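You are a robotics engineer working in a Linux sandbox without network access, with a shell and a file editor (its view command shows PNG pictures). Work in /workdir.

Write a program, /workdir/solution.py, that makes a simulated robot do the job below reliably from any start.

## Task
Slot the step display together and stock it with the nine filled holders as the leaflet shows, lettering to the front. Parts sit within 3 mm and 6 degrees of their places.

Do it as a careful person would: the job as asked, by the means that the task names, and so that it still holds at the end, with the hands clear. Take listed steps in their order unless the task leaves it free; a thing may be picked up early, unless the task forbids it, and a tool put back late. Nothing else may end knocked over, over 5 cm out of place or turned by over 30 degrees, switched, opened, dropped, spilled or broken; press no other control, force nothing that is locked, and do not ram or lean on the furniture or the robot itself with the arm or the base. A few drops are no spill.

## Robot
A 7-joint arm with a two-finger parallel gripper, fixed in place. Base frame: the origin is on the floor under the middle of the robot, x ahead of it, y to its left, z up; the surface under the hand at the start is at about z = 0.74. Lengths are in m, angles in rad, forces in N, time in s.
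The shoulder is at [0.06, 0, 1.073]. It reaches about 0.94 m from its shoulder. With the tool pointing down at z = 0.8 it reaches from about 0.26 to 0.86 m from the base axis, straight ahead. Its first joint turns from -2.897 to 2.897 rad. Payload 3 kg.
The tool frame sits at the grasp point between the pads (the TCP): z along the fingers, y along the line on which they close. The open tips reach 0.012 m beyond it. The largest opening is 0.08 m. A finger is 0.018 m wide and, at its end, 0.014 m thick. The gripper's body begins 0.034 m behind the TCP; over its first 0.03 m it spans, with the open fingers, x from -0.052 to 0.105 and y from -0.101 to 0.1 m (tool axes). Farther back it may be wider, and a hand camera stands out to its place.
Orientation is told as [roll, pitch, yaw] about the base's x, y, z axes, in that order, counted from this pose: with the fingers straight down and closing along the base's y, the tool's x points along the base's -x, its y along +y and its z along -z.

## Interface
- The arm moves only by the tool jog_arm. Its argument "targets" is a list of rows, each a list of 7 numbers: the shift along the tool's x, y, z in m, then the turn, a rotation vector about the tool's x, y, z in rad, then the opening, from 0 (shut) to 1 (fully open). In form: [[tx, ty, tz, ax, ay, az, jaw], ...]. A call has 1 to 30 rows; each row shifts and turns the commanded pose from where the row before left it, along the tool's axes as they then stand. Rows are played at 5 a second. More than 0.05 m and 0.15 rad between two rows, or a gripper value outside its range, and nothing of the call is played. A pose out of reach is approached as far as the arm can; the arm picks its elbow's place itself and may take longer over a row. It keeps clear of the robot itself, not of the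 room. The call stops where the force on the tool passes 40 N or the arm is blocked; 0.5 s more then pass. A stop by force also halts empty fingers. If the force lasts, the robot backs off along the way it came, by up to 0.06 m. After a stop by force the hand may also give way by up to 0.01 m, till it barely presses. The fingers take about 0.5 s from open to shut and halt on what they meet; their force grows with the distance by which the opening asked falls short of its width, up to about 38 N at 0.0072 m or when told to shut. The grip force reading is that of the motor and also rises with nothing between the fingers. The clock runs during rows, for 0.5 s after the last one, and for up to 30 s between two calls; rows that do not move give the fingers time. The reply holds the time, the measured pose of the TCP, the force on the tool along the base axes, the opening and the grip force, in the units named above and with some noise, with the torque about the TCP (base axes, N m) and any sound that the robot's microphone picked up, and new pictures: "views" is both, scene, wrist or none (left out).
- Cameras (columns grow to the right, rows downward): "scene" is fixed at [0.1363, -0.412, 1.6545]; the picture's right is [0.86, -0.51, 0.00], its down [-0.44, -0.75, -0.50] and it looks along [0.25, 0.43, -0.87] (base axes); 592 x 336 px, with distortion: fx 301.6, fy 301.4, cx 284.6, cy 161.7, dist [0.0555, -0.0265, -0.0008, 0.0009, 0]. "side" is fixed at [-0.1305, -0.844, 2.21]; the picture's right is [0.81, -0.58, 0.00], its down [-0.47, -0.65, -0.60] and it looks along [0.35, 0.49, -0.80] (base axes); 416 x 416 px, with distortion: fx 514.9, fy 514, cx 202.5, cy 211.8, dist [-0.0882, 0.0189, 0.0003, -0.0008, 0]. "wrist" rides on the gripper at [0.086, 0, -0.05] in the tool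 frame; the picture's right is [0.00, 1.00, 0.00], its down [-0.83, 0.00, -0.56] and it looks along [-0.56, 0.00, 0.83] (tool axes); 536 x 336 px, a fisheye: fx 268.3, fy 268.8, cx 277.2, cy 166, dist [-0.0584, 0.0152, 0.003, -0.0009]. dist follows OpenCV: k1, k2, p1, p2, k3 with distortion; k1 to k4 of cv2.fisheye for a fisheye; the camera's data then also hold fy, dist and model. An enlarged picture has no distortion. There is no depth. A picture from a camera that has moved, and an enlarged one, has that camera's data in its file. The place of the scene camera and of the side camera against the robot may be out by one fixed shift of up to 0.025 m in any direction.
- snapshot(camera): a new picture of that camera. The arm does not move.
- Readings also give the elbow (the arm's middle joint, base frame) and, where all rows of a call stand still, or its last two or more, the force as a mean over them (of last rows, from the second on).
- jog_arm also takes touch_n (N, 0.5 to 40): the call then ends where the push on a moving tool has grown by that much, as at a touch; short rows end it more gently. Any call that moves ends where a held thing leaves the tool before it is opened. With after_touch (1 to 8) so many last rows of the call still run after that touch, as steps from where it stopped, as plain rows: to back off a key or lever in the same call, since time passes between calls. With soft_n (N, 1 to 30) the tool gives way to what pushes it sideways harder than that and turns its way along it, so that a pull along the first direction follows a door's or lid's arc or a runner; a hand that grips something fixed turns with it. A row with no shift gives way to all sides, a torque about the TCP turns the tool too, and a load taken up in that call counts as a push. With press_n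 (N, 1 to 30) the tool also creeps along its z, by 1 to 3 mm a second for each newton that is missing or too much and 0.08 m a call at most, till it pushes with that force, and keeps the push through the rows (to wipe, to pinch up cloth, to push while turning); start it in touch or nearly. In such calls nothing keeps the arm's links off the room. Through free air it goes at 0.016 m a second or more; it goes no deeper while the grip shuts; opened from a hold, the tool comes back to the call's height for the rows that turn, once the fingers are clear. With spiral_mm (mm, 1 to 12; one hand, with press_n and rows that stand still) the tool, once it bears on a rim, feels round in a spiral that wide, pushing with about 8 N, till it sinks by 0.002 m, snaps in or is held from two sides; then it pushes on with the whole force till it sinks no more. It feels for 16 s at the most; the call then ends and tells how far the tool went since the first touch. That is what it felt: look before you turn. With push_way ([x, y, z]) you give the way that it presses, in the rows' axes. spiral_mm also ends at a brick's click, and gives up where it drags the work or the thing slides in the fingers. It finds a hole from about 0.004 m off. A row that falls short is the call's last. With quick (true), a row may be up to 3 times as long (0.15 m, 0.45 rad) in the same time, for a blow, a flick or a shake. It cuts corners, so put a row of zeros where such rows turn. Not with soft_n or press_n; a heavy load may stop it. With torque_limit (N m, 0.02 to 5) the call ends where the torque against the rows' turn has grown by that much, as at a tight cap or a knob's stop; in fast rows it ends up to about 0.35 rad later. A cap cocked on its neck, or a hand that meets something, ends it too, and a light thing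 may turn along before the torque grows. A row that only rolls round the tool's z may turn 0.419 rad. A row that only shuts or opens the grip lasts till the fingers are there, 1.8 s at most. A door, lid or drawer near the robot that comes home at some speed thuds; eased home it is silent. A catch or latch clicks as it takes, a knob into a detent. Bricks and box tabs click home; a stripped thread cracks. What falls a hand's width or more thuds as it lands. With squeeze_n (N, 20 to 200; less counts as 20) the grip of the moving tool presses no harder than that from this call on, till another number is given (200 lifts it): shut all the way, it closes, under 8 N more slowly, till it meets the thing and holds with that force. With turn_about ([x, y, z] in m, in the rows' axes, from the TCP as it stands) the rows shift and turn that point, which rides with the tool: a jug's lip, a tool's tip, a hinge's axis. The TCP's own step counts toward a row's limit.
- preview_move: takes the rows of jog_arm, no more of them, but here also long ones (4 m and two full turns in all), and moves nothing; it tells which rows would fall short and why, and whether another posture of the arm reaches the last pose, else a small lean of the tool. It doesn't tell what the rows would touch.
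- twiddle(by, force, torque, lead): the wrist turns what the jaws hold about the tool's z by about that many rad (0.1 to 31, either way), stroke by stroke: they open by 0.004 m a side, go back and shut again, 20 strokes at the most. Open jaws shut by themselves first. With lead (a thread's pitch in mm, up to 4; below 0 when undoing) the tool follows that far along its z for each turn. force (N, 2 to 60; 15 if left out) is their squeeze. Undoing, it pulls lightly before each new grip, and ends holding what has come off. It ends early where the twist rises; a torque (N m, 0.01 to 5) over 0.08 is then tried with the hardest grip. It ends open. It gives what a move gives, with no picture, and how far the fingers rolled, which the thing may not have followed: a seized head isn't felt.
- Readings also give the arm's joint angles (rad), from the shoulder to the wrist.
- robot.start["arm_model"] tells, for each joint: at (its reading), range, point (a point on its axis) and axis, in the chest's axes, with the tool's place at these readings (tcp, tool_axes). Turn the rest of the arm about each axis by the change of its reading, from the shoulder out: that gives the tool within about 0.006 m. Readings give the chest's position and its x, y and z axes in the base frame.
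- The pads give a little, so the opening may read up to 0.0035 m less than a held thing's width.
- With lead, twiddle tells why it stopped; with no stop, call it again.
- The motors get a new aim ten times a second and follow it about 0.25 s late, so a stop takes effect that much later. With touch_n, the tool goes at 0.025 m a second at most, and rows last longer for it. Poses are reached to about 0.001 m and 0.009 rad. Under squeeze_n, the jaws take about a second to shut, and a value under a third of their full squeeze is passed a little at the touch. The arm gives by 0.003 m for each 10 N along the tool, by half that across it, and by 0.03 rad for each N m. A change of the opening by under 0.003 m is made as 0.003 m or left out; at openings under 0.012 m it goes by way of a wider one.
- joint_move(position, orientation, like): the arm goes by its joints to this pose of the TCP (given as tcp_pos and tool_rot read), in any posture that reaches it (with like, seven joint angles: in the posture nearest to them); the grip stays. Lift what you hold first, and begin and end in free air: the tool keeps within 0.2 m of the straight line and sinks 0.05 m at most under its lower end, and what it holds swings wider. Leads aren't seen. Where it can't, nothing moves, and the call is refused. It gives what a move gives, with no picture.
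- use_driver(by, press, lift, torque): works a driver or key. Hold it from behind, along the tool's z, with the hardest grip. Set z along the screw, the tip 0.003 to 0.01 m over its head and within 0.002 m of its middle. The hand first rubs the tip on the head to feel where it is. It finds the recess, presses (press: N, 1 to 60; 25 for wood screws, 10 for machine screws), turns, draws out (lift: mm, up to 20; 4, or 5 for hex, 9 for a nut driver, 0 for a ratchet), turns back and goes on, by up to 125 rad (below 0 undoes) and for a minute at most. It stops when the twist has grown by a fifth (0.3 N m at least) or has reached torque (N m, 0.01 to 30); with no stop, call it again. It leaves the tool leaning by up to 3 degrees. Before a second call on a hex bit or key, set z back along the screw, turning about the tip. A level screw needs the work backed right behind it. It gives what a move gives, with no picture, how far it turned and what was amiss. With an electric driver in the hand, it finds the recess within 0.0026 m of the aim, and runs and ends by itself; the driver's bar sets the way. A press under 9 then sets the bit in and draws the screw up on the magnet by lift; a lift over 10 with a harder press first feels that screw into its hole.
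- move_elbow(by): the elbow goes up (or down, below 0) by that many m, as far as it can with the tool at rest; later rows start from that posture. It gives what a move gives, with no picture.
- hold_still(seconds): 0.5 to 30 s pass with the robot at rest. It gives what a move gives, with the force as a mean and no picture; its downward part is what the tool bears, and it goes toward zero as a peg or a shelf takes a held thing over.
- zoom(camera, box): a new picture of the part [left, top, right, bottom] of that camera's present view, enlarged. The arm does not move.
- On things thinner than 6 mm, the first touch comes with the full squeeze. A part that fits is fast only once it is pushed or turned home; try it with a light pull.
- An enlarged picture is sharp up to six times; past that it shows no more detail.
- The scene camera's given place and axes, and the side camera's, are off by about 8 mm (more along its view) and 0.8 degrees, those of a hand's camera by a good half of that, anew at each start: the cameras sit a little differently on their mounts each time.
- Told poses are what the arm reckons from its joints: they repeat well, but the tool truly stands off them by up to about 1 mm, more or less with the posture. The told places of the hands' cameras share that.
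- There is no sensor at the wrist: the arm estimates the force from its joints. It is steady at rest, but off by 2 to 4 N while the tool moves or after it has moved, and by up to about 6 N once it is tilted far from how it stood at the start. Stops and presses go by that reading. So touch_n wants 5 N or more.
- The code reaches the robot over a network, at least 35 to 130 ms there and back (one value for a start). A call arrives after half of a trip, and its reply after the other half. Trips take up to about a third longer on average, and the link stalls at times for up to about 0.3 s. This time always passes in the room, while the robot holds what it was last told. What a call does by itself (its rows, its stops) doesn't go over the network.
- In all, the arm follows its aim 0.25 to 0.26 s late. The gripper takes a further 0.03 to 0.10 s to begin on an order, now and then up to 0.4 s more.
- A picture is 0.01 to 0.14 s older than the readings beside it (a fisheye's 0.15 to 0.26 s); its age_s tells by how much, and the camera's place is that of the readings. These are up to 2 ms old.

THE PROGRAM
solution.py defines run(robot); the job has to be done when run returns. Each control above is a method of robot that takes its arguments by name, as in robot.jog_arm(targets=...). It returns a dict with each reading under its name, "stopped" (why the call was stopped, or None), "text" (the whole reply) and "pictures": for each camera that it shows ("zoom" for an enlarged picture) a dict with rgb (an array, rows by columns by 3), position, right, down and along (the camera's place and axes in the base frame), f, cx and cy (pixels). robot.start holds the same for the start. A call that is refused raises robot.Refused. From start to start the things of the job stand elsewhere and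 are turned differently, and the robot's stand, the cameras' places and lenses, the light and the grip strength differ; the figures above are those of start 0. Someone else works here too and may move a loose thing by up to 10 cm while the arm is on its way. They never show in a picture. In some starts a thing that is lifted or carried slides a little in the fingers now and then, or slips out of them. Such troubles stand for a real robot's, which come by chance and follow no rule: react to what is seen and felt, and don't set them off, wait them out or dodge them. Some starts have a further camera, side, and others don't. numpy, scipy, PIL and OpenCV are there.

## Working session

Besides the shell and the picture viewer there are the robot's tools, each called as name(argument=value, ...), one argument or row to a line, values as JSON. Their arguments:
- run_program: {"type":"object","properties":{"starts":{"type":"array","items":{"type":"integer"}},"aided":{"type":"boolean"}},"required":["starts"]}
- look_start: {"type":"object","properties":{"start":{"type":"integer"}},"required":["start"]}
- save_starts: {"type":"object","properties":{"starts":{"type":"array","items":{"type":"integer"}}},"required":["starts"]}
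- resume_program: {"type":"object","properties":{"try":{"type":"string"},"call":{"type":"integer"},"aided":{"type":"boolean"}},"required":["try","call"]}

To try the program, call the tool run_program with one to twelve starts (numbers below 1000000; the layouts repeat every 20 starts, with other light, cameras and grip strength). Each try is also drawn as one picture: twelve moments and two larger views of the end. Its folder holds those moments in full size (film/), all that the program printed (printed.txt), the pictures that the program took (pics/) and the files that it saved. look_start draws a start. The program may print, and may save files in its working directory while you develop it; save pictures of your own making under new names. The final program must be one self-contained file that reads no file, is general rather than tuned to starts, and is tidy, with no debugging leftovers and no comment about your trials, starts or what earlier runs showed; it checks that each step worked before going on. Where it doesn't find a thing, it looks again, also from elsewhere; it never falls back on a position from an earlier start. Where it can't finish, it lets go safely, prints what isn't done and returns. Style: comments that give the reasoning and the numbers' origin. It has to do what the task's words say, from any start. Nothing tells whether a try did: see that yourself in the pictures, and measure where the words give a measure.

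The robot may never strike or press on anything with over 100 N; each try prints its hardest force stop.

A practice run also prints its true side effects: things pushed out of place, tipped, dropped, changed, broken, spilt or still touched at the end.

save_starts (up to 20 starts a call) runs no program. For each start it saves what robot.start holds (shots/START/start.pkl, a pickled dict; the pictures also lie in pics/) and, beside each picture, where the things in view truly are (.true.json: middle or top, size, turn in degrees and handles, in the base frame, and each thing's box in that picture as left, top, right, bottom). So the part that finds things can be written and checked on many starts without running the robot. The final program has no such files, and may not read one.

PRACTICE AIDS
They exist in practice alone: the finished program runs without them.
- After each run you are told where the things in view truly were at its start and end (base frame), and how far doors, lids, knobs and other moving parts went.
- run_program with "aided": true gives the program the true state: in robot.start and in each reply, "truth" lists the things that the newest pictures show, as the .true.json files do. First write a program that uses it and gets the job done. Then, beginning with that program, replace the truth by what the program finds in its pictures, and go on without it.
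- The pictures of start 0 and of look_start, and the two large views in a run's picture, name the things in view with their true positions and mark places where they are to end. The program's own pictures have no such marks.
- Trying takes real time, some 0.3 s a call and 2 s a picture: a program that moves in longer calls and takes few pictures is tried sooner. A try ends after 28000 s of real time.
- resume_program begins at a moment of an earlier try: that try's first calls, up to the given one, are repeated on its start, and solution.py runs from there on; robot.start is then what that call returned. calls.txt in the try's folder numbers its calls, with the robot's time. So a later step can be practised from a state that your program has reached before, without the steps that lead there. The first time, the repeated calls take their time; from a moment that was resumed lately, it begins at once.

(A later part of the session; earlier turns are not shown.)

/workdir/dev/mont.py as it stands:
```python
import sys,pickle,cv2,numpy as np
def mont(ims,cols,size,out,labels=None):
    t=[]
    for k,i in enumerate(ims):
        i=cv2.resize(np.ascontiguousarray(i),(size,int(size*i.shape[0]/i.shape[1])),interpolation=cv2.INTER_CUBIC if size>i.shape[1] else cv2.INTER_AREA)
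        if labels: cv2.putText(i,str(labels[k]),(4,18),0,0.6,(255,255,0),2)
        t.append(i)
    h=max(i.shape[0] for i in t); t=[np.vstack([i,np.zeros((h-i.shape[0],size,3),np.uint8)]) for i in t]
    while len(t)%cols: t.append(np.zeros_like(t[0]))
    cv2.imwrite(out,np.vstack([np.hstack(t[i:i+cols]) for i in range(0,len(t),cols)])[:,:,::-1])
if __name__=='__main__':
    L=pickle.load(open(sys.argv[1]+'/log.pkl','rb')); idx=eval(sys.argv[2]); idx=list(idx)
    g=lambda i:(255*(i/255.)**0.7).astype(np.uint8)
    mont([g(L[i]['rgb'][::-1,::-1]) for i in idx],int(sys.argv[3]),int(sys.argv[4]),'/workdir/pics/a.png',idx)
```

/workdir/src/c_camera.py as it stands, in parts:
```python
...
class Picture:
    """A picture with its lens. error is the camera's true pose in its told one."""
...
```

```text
calib None [389. 505. 927.] [0.   0.   0.99] [ 0.6 -0.2 -0.1 -2.6  2.2  0.6] [0.773, 0.347, 0.229, 2.004, -0.103, 0.803, 0.066] 363.4
calib None [324. 562. 968.] [0.   0.55 2.56] [ 0.  -0.8 -0.8 -2.  -1.4 -1.1] [0.948, 0.445, 0.372, 1.765, -0.721, 1.25, -0.925] 463.4
calib None [ 447.  482. 1037.] [0.   0.   2.56] [-0.1 -0.2 -0.4  1.2  0.8 -4.2] [0.51, 0.258, 0.417, 1.845, -0.119, 1.061, -1.595] 556.3
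calib None [ 365.  472. 1008.] [0.   0.4  4.09] [ 0.1  0.3  0.1 -4.7  2.1  1.7] [0.464, -0.014, 0.531, 2.407, -0.042, 0.346, -3.058] 512.4

start 13: the program ran to its end; ended at 46 s after 30 calls; force stops 0; side effects: none; picture: runs/008_start13/film.png
truly, at the start (base frame, m): stepped side panel middle [0.163, 0.653, 0.797], turned -135.0 degrees; stepped side panel middle [0.195, 0.684, 0.797], turned -135.0 degrees; name board middle [0.182, 0.301, 0.759], turned -45.0 degrees; pocket shelf middle [-0.001, 0.496, 0.758], turned -45.0 degrees; filled gift holder middle [0.461, 0.19, 0.804], turned 66.0 degrees; filled gift holder middle [0.335, 0.199, 0.804], turned -40.0 degrees; filled gift holder middle [0.588, 0.208, 0.804], turned -163.0 degrees; notched rail middle [0.208, 0.327, 0.759], turned -45.0 degrees; pocket shelf middle [0.055, 0.553, 0.758], turned -45.0 degrees; filled gift holder middle [0.451, 0.083, 0.804], turned -51.0 degrees; filled gift holder middle [0.494, 0.337, 0.804], turned -137.0 degrees; filled gift holder middle [0.393, 0.141, 0.804], turned -37.0 degrees; notched rail middle [0.233, 0.352, 0.759], turned -45.0 degrees; pocket shelf middle [0.112, 0.61, 0.758], turned -45.0 degrees; filled gift holder middle [0.521, 0.154, 0.804], turned -55.0 degrees; filled gift holder middle [0.534, 0.282, 0.804], turned -48.0 degrees
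truly, at the end (base frame, m): stepped side panel middle [0.163, 0.653, 0.797], turned -135.0 degrees; stepped side panel middle [0.195, 0.684, 0.797], turned -135.0 degrees; name board middle [0.182, 0.301, 0.759], turned -45.0 degrees; pocket shelf middle [-0.001, 0.496, 0.758], turned -45.0 degrees; filled gift holder middle [0.461, 0.19, 0.804], turned 66.0 degrees; filled gift holder middle [0.335, 0.199, 0.804], turned -40.0 degrees; filled gift holder middle [0.588, 0.208, 0.804], turned -163.0 degrees; notched rail middle [0.208, 0.327, 0.759], turned -45.0 degrees; pocket shelf middle [0.055, 0.553, 0.758], turned -45.0 degrees; filled gift holder middle [0.451, 0.083, 0.804], turned -51.0 degrees; filled gift holder middle [0.494, 0.337, 0.804], turned -137.0 degrees; filled gift holder middle [0.393, 0.141, 0.804], turned -37.0 degrees; notched rail middle [0.233, 0.352, 0.759], turned -45.0 degrees; pocket shelf middle [0.112, 0.61, 0.758], turned -45.0 degrees; filled gift holder middle [0.521, 0.154, 0.804], turned -55.0 degrees; filled gift holder middle [0.534, 0.282, 0.804], turned -48.0 degrees
survey None [  45.  504. 1091.] [0.   0.   0.79] [ 0.4 -0.1 -0.6 -0.2  5.2 -1.8] [1.143, -0.161, 0.436, 2.18, 0.08, 1.114, 0.75] 445.1
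survey None [ 166.  624. 1092.] [0.   0.5  0.79] [-0.5 -0.3 -0.1  1.6 -1.  -0.4] [1.119, 0.602, 0.298, 1.154, 0.117, 1.822, 0.62] 472.9
survey None [ 335.  454. 1092.] [0.   0.5  0.79] [-0.3  0.  -0.2  1.7 -1.  -0.5] [0.82, 0.26, 0.188, 1.635, 0.061, 1.738, 0.223] 475.4
survey None [ 215.  334. 1091.] [0.   0.   0.79] [-0.  -0.2 -0.2  0.3  2.5  0.2] [0.869, -0.595, 0.237, 2.573, 0.147, 1.159, 0.222] 445.1
survey None [ 385.  164. 1091.] [0.   0.   0.79] [ 0.1 -0.3 -0.6  0.1  2.8  0. ] [0.641, -0.599, -0.154, 2.583, -0.096, 1.157, -0.234] 445.1
survey None [ 505.  285. 1092.] [0.   0.5  0.79] [-0.4  0.4 -0.9  0.9 -2.5 -2.5] [0.684, 0.248, -0.089, 1.646, -0.072, 1.738, -0.19] 475.2
calib None [ 273.  475. 1037.] [ 0.    0.   -0.54] [-0.   0.4 -0.5  2.3  2.4  2.7] [0.92, -0.045, 0.227, 2.211, 0.017, 0.976, 1.677] 556.3
calib None [399. 400. 968.] [ 0.    0.55 -0.54] [ 0.3 -0.3 -0.2 -0.2  2.7 -1.1] [0.684, 0.161, 0.03, 2.152, 0.588, 1.1, 0.904] 461.2
calib None [319. 434. 927.] [0.   0.   1.03] [ 0.1  0.4 -0.2  1.6  2.5  3.5] [0.824, 0.091, 0.209, 2.368, -0.031, 0.688, 0.026] 363.4
calib None [251. 488. 968.] [-0.    0.55  2.6 ] [-0.2 -0.3 -0.1  3.7  2.7 -1.1] [1.059, 0.169, 0.304, 2.147, -0.642, 1.124, -0.871] 461.0
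calib None [ 377.  413. 1037.] [0.  0.  2.6] [-0.1 -0.2 -0.1 -0.6  1.8  1.6] [0.796, -0.045, 0.12, 2.213, 0.005, 0.974, -1.688] 554.3
calib None [ 296.  399. 1008.] [0.   0.4  4.13] [ 0.5  0.2  0.1 -5.3  0.7  2.7] [1.087, -0.297, -0.059, 2.716, -0.113, 0.323, -3.0] 512.4

start 16: the program ran to its end; ended at 45 s after 30 calls; force stops 0; side effects: none; picture: runs/008_start16/film.png
truly, at the start (base frame, m): stepped side panel middle [0.677, 0.396, 0.797], turned 180.0 degrees; stepped side panel middle [0.722, 0.396, 0.797], turned 180.0 degrees; name board middle [0.442, 0.134, 0.759], turned -90.0 degrees; pocket shelf middle [0.45, 0.402, 0.758], turned -90.0 degrees; filled gift holder middle [0.577, -0.128, 0.804], turned -92.0 degrees; filled gift holder middle [0.48, -0.028, 0.804], turned 38.0 degrees; filled gift holder middle [0.677, -0.21, 0.804], turned -78.0 degrees; notched rail middle [0.478, 0.134, 0.759], turned -90.0 degrees; pocket shelf middle [0.53, 0.402, 0.758], turned -90.0 degrees; filled gift holder middle [0.494, -0.201, 0.804], turned -176.0 degrees; filled gift holder middle [0.677, -0.046, 0.804], turned -89.0 degrees; filled gift holder middle [0.477, -0.128, 0.804], turned -82.0 degrees; notched rail middle [0.514, 0.134, 0.759], turned -90.0 degrees; pocket shelf middle [0.61, 0.402, 0.758], turned -90.0 degrees; filled gift holder middle [0.577, -0.21, 0.804], turned -100.0 degrees; filled gift holder middle [0.677, -0.128, 0.804], turned -93.0 degrees
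truly, at the end (base frame, m): stepped side panel middle [0.677, 0.396, 0.797], turned 180.0 degrees; stepped side panel middle [0.722, 0.396, 0.797], turned 180.0 degrees; name board middle [0.442, 0.134, 0.759], turned -90.0 degrees; pocket shelf middle [0.45, 0.402, 0.758], turned -90.0 degrees; filled gift holder middle [0.577, -0.128, 0.804], turned -92.0 degrees; filled gift holder middle [0.48, -0.028, 0.804], turned 38.0 degrees; filled gift holder middle [0.677, -0.21, 0.804], turned -78.0 degrees; notched rail middle [0.478, 0.134, 0.759], turned -90.0 degrees; pocket shelf middle [0.53, 0.402, 0.758], turned -90.0 degrees; filled gift holder middle [0.494, -0.201, 0.804], turned -176.0 degrees; filled gift holder middle [0.677, -0.046, 0.804], turned -89.0 degrees; filled gift holder middle [0.477, -0.128, 0.804], turned -82.0 degrees; notched rail middle [0.514, 0.134, 0.759], turned -90.0 degrees; pocket shelf middle [0.61, 0.402, 0.758], turned -90.0 degrees; filled gift holder middle [0.577, -0.21, 0.804], turned -100.0 degrees; filled gift holder middle [0.677, -0.128, 0.804], turned -93.0 degrees
survey None [ 489.  374. 1091.] [0. 0. 0.] [-0.2 -0.2 -0.1 -1.2 -1.4  0.4] [0.576, 0.051, 0.143, 1.951, -0.009, 1.14, 0.721] 449.6
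survey None [ 608.  374. 1101.] [0.   0.35 0.  ] [-0.   0.3 -0.1 -2.4  0.  -3.4] [0.471, 0.613, 0.108, 1.08, 0.127, 1.749, 0.569] 451.9
survey None [ 659.  134. 1092.] [0.  0.5 0. ] [-0.  -0.7  0.2  0.7  2.3 -2.6] [0.178, 0.581, 0.009, 1.141, 0.089, 1.913, 0.194] 453.1
survey None [ 489.  134. 1091.] [0. 0. 0.] [ 0.4  0.1 -0.2  3.   0.4 -0.3] [0.243, -0.311, 0.058, 2.349, 0.016, 1.105, 0.29] 451.9
survey None [ 489. -106. 1091.] [0. 0. 0.] [ 0.7 -0.2 -0.4  3.6  0.4 -0.1] [0.031, -0.346, -0.251, 2.372, -0.099, 1.108, -0.162] 451.9
survey None [ 659. -106. 1092.] [0.  0.5 0. ] [ 0.   0.1  0.2 -2.6  1.6  1.3] [0.01, 0.569, -0.236, 1.176, 0.023, 1.901, -0.216] 455.4
calib None [ 630.  193. 1037.] [-0.    0.   -1.34] [-0.1  0.2  0.5  3.2 -0.3  1.4] [0.525, 0.201, -0.213, 1.902, 0.047, 1.047, 1.639] 554.0
calib None [663.  50. 968.] [ 0.    0.55 -1.34] [-0.6 -0.2  0.1 -3.5  0.9  2. ] [0.141, 0.384, -0.225, 1.84, 0.66, 1.196, 0.939] 475.2
calib None [632. 131. 927.] [-0.    0.    0.23] [ 0.5  0.1  0.1  1.3  2.9 -1.2] [0.297, 0.3, -0.073, 2.063, 0.028, 0.782, -0.019] 353.4
calib None [625. 218. 968.] [0.   0.55 1.8 ] [-0.3 -0.2  0.1 -3.5 -2.5 -0.3] [0.475, 0.379, 0.037, 1.84, -0.588, 1.169, -0.983] 474.2
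calib None [ 658.   75. 1037.] [0.  0.  1.8] [-0.3  0.2  0.  -2.1  0.4  3.6] [0.108, 0.194, 0.017, 1.906, -0.005, 1.045, -1.663] 553.7
calib None [ 592.  124. 1008.] [0.   0.4  3.33] [ 0.3  0.7  0.4 -2.3  0.7  0.9] [0.15, -0.054, 0.077, 2.454, -0.047, 0.342, -3.054] 519.0

start 17: the program ran to its end; ended at 42 s after 30 calls; force stops 0; side effects: none; picture: runs/008_start17/film.png
truly, at the start (base frame, m): stepped side panel middle [0.577, 0.396, 0.797], turned 180.0 degrees; stepped side panel middle [0.622, 0.396, 0.797], turned 180.0 degrees; name board middle [0.342, 0.134, 0.759], turned -90.0 degrees; pocket shelf middle [0.35, 0.402, 0.758], turned -90.0 degrees; filled gift holder middle [0.477, -0.128, 0.804], turned -92.0 degrees; filled gift holder middle [0.377, -0.046, 0.804], turned -85.0 degrees; filled gift holder middle [0.587, -0.223, 0.804], turned -11.0 degrees; notched rail middle [0.378, 0.134, 0.759], turned -90.0 degrees; pocket shelf middle [0.43, 0.402, 0.758], turned -90.0 degrees; filled gift holder middle [0.377, -0.21, 0.804], turned -96.0 degrees; filled gift holder middle [0.577, -0.046, 0.804], turned -89.0 degrees; filled gift holder middle [0.377, -0.128, 0.804], turned -82.0 degrees; notched rail middle [0.414, 0.134, 0.759], turned -90.0 degrees; pocket shelf middle [0.51, 0.402, 0.758], turned -90.0 degrees; filled gift holder middle [0.477, -0.21, 0.804], turned -100.0 degrees; filled gift holder middle [0.577, -0.128, 0.804], turned -93.0 degrees
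truly, at the end (base frame, m): stepped side panel middle [0.577, 0.396, 0.797], turned 180.0 degrees; stepped side panel middle [0.622, 0.396, 0.797], turned 180.0 degrees; name board middle [0.342, 0.134, 0.759], turned -90.0 degrees; pocket shelf middle [0.35, 0.402, 0.758], turned -90.0 degrees; filled gift holder middle [0.477, -0.128, 0.804], turned -92.0 degrees; filled gift holder middle [0.377, -0.046, 0.804], turned -85.0 degrees; filled gift holder middle [0.587, -0.223, 0.804], turned -11.0 degrees; notched rail middle [0.378, 0.134, 0.759], turned -90.0 degrees; pocket shelf middle [0.43, 0.402, 0.758], turned -90.0 degrees; filled gift holder middle [0.377, -0.21, 0.804], turned -96.0 degrees; filled gift holder middle [0.577, -0.046, 0.804], turned -89.0 degrees; filled gift holder middle [0.377, -0.128, 0.804], turned -82.0 degrees; notched rail middle [0.414, 0.134, 0.759], turned -90.0 degrees; pocket shelf middle [0.51, 0.402, 0.758], turned -90.0 degrees; filled gift holder middle [0.477, -0.21, 0.804], turned -100.0 degrees; filled gift holder middle [0.577, -0.128, 0.804], turned -93.0 degrees
survey None [ 389.  374. 1091.] [0. 0. 0.] [ 0.5 -0.4  0.5  0.9  2.3  0.6] [0.799, -0.164, 0.045, 2.203, 0.009, 1.105, 0.841] 451.9
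survey None [ 559.  374. 1092.] [0.  0.5 0. ] [-0.1 -0.3  0.1 -3.6 -2.6 -1.4] [0.59, 0.534, -0.058, 1.232, 0.286, 1.803, 0.539] 451.9
survey None [ 559.  134. 1092.] [0.  0.5 0. ] [-0.2 -0.6 -0.   0.6  0.4 -0.1] [0.38, 0.211, -0.182, 1.7, 0.131, 1.724, 0.182] 455.4
survey None [ 389.  134. 1091.] [0. 0. 0.] [ 0.3  0.  -0.1 -0.   2.   4.2] [0.478, -0.627, -0.082, 2.606, -0.052, 1.161, 0.436] 451.9
survey None [ 389. -106. 1091.] [0. 0. 0.] [ 0.7 -0.1  0.4 -0.4  2.4  4.1] [0.213, -0.735, -0.459, 2.618, -0.321, 1.222, -0.021] 451.9
survey None [ 559. -106. 1092.] [0.  0.5 0. ] [ 0.1 -0.5  0.  -1.   2.2 -4. ] [0.316, 0.223, -0.541, 1.721, 0.0, 1.717, -0.246] 453.1
calib None [ 528.  193. 1037.] [-0.   0.  -1.3] [ 0.2  0.2 -0.   0.3 -2.9  0.4] [0.545, -0.086, -0.154, 2.26, -0.019, 0.965, 1.703] 550.8
calib None [567.  51. 968.] [-0.    0.55 -1.3 ] [-0.3  0.3 -0.3  2.4  0.5 -0.9] [0.319, 0.14, -0.387, 2.187, 0.639, 1.124, 0.857] 478.7
calib None [533. 131. 927.] [0.   0.   0.27] [ 0.2 -0.1  0.6 -3.6  2.6  0.7] [0.567, 0.058, -0.298, 2.416, 0.033, 0.674, -0.026] 351.8
calib None [521. 217. 968.] [-0.    0.55  1.84] [ 0.1  0.   0.5 -2.8 -2.2  0.3] [0.702, 0.127, -0.11, 2.197, -0.576, 1.086, -0.902] 475.2
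calib None [ 560.   75. 1037.] [0.   0.   1.84] [-0.2 -0.1 -0.1  1.6  3.2 -2.8] [0.478, -0.091, -0.323, 2.262, -0.038, 0.963, -1.665] 556.3
calib None [ 492.  122. 1008.] [0.   0.4  3.37] [ 0.3 -0.1  0.3 -2.4  1.8  0.3] [0.682, -0.37, -0.469, 2.742, -0.464, 0.36, -2.758] 526.2

start 19: the program ran to its end; ended at 46 s after 30 calls; force stops 0; side effects: none; picture: runs/008_start19/film.png
truly, at the start (base frame, m): stepped side panel middle [0.199, 0.688, 0.797], turned -135.0 degrees; stepped side panel middle [0.231, 0.72, 0.797], turned -135.0 degrees; name board middle [0.218, 0.337, 0.759], turned -45.0 degrees; pocket shelf middle [0.034, 0.532, 0.758], turned -45.0 degrees; filled gift holder middle [0.501, 0.258, 0.804], turned 7.0 degrees; filled gift holder middle [0.37, 0.234, 0.804], turned -40.0 degrees; filled gift holder middle [0.627, 0.26, 0.804], turned -33.0 degrees; notched rail middle [0.243, 0.362, 0.759], turned -45.0 degrees; pocket shelf middle [0.091, 0.588, 0.758], turned -45.0 degrees; filled gift holder middle [0.497, 0.128, 0.804], turned 47.0 degrees; filled gift holder middle [0.511, 0.376, 0.804], turned -44.0 degrees; filled gift holder middle [0.428, 0.176, 0.804], turned -37.0 degrees; notched rail middle [0.269, 0.387, 0.759], turned -45.0 degrees; pocket shelf middle [0.147, 0.645, 0.758], turned -45.0 degrees; filled gift holder middle [0.557, 0.189, 0.804], turned -55.0 degrees; filled gift holder middle [0.582, 0.317, 0.804], turned 59.0 degrees
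truly, at the end (base frame, m): stepped side panel middle [0.199, 0.688, 0.797], turned -135.0 degrees; stepped side panel middle [0.231, 0.72, 0.797], turned -135.0 degrees; name board middle [0.218, 0.337, 0.759], turned -45.0 degrees; pocket shelf middle [0.034, 0.532, 0.758], turned -45.0 degrees; filled gift holder middle [0.501, 0.258, 0.804], turned 7.0 degrees; filled gift holder middle [0.37, 0.234, 0.804], turned -40.0 degrees; filled gift holder middle [0.627, 0.26, 0.804], turned -33.0 degrees; notched rail middle [0.243, 0.362, 0.759], turned -45.0 degrees; pocket shelf middle [0.091, 0.588, 0.758], turned -45.0 degrees; filled gift holder middle [0.497, 0.128, 0.804], turned 47.0 degrees; filled gift holder middle [0.511, 0.376, 0.804], turned -44.0 degrees; filled gift holder middle [0.428, 0.176, 0.804], turned -37.0 degrees; notched rail middle [0.269, 0.387, 0.759], turned -45.0 degrees; pocket shelf middle [0.147, 0.645, 0.758], turned -45.0 degrees; filled gift holder middle [0.557, 0.189, 0.804], turned -55.0 degrees; filled gift holder middle [0.582, 0.317, 0.804], turned 59.0 degrees
survey None [  81.  540. 1091.] [0.   0.   0.79] [-0.3 -0.2 -1.  -2.3 -1.6  0.7] [0.719, -0.059, 0.798, 2.061, 0.047, 1.119, 0.712] 445.1
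survey None [ 178.  636. 1098.] [0.   0.4  0.79] [ 0.3 -0.8 -1.2  0.5 -2.4 -2.7] [0.869, 0.66, 0.703, 1.157, -0.148, 1.756, 0.73] 468.3
survey None [ 371.  490. 1092.] [0.   0.5  0.79] [ 0.6 -0.7 -1.3  0.9 -0.7 -1.1] [0.504, 0.499, 0.62, 1.374, -0.124, 1.829, 0.344] 475.4
survey None [ 251.  370. 1091.] [0.   0.   0.79] [-0.1 -0.4 -1.  -0.4  0.8  5.3] [0.438, -0.51, 0.59, 2.436, 0.3, 1.155, 0.063] 447.3
survey None [ 421.  200. 1091.] [0.   0.   0.79] [ 0.6 -0.5 -1.   0.2  0.4  5.7] [0.239, -0.447, 0.243, 2.457, 0.117, 1.121, -0.372] 445.1
survey None [ 541.  321. 1092.] [0.   0.5  0.79] [ 1.2 -1.  -1.8 -0.9 -3.9  2. ] [0.333, 0.443, 0.368, 1.386, -0.197, 1.834, -0.079] 477.8
calib None [ 309.  512. 1037.] [-0.    0.   -0.56] [-1.   0.1 -1.2  2.4  0.3  1.1] [0.623, 0.108, 0.506, 2.037, -0.061, 1.011, 1.721] 556.3
calib None [434. 434. 968.] [ 0.    0.55 -0.56] [-0.2  0.7 -1.7 -0.5  1.3  1.9] [0.328, 0.307, 0.414, 1.984, 0.466, 1.082, 1.03] 463.4
calib None [355. 470. 927.] [0.   0.   1.01] [-0.3 -1.2 -1.6 -2.7 -0.5  1.2] [0.464, 0.246, 0.55, 2.19, -0.185, 0.745, 0.129] 363.3
calib None [288. 526. 968.] [0.   0.55 2.58] [ 0.8 -0.5 -0.4  0.7  4.4  0.8] [0.665, 0.37, 0.709, 1.951, -0.805, 1.258, -0.817] 464.6
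calib None [ 412.  448. 1037.] [0.   0.   2.58] [ 0.5 -0.6 -0.9  0.5  2.8 -2.1] [0.197, 0.127, 0.728, 2.037, -0.103, 1.009, -1.606] 557.5
calib None [ 331.  436. 1008.] [0.   0.4  4.11] [ 0.9  0.7 -1.1 -6.5 -0.1  0.4] [0.454, -0.178, 0.586, 2.56, 0.182, 0.333, -3.217] 511.2
```

```bash
cd /workdir; ls runs
```

```text
002_start3
003_start3
004_start3
005_start3
006_start3
007_start3
008_start0
008_start1
008_start10
008_start13
008_start16
008_start17
008_start19
008_start3
008_start6
008_start8
```

```bash
cd /workdir && cat > dev/data.py <<'E'
import sys,glob,pickle,importlib.util,json
import numpy as np, cv2
np.set_printoptions(suppress=True,linewidth=200,precision=2)
sys.path.insert(0,'/workdir/dev')
from mont import mont
exec(compile(''.join(open(f).read() for f in sorted(glob.glob('/workdir/src/*.py'))),'/tmp/all_src.py','exec'))
open('/tmp/all_src.py','w').write(''.join(open(f).read() for f in sorted(glob.glob('/workdir/src/*.py'))))
def mkpic(d,err=None):
    p=Picture.__new__(Picture); p.__dict__.update(d)
    if isinstance(p.rgb,bytes): p.rgb=cv2.imdecode(np.frombuffer(p.rgb,np.uint8),1)
    if err is not None: p.error=err
    return p
def load(i):
    K,L=pickle.load(open(f'/workdir/runs/008_start{i}/log.pkl','rb')); err=np.eye(4); D={}
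    for t,d in L: D.setdefault(t,[]).append(mkpic(d,err))
    return K,D,err
S8=[0,1,3,6,8,10,13,16,17,19]
E
python3 -c "
import sys; sys.path.insert(0,'dev')
from data import *
ims=[load(i)[1]['leaflet'][0].rgb[::-1,::-1][:330] for i in S8]
mont(ims,5,380,'pics/a.png',S8)
a=cv2.imread('pics/a.png')
ims=[load(i)[1]['survey'][k].rgb[::-1,::-1] for i,k in ((0,0),(1,3),(13,2),(19,4),(10,5))]
mont(ims,5,380,'pics/a.png')
cv2.imwrite('pics/a.png',np.vstack([a,cv2.imread('pics/a.png')]))
"
```

```text
(no output)
```

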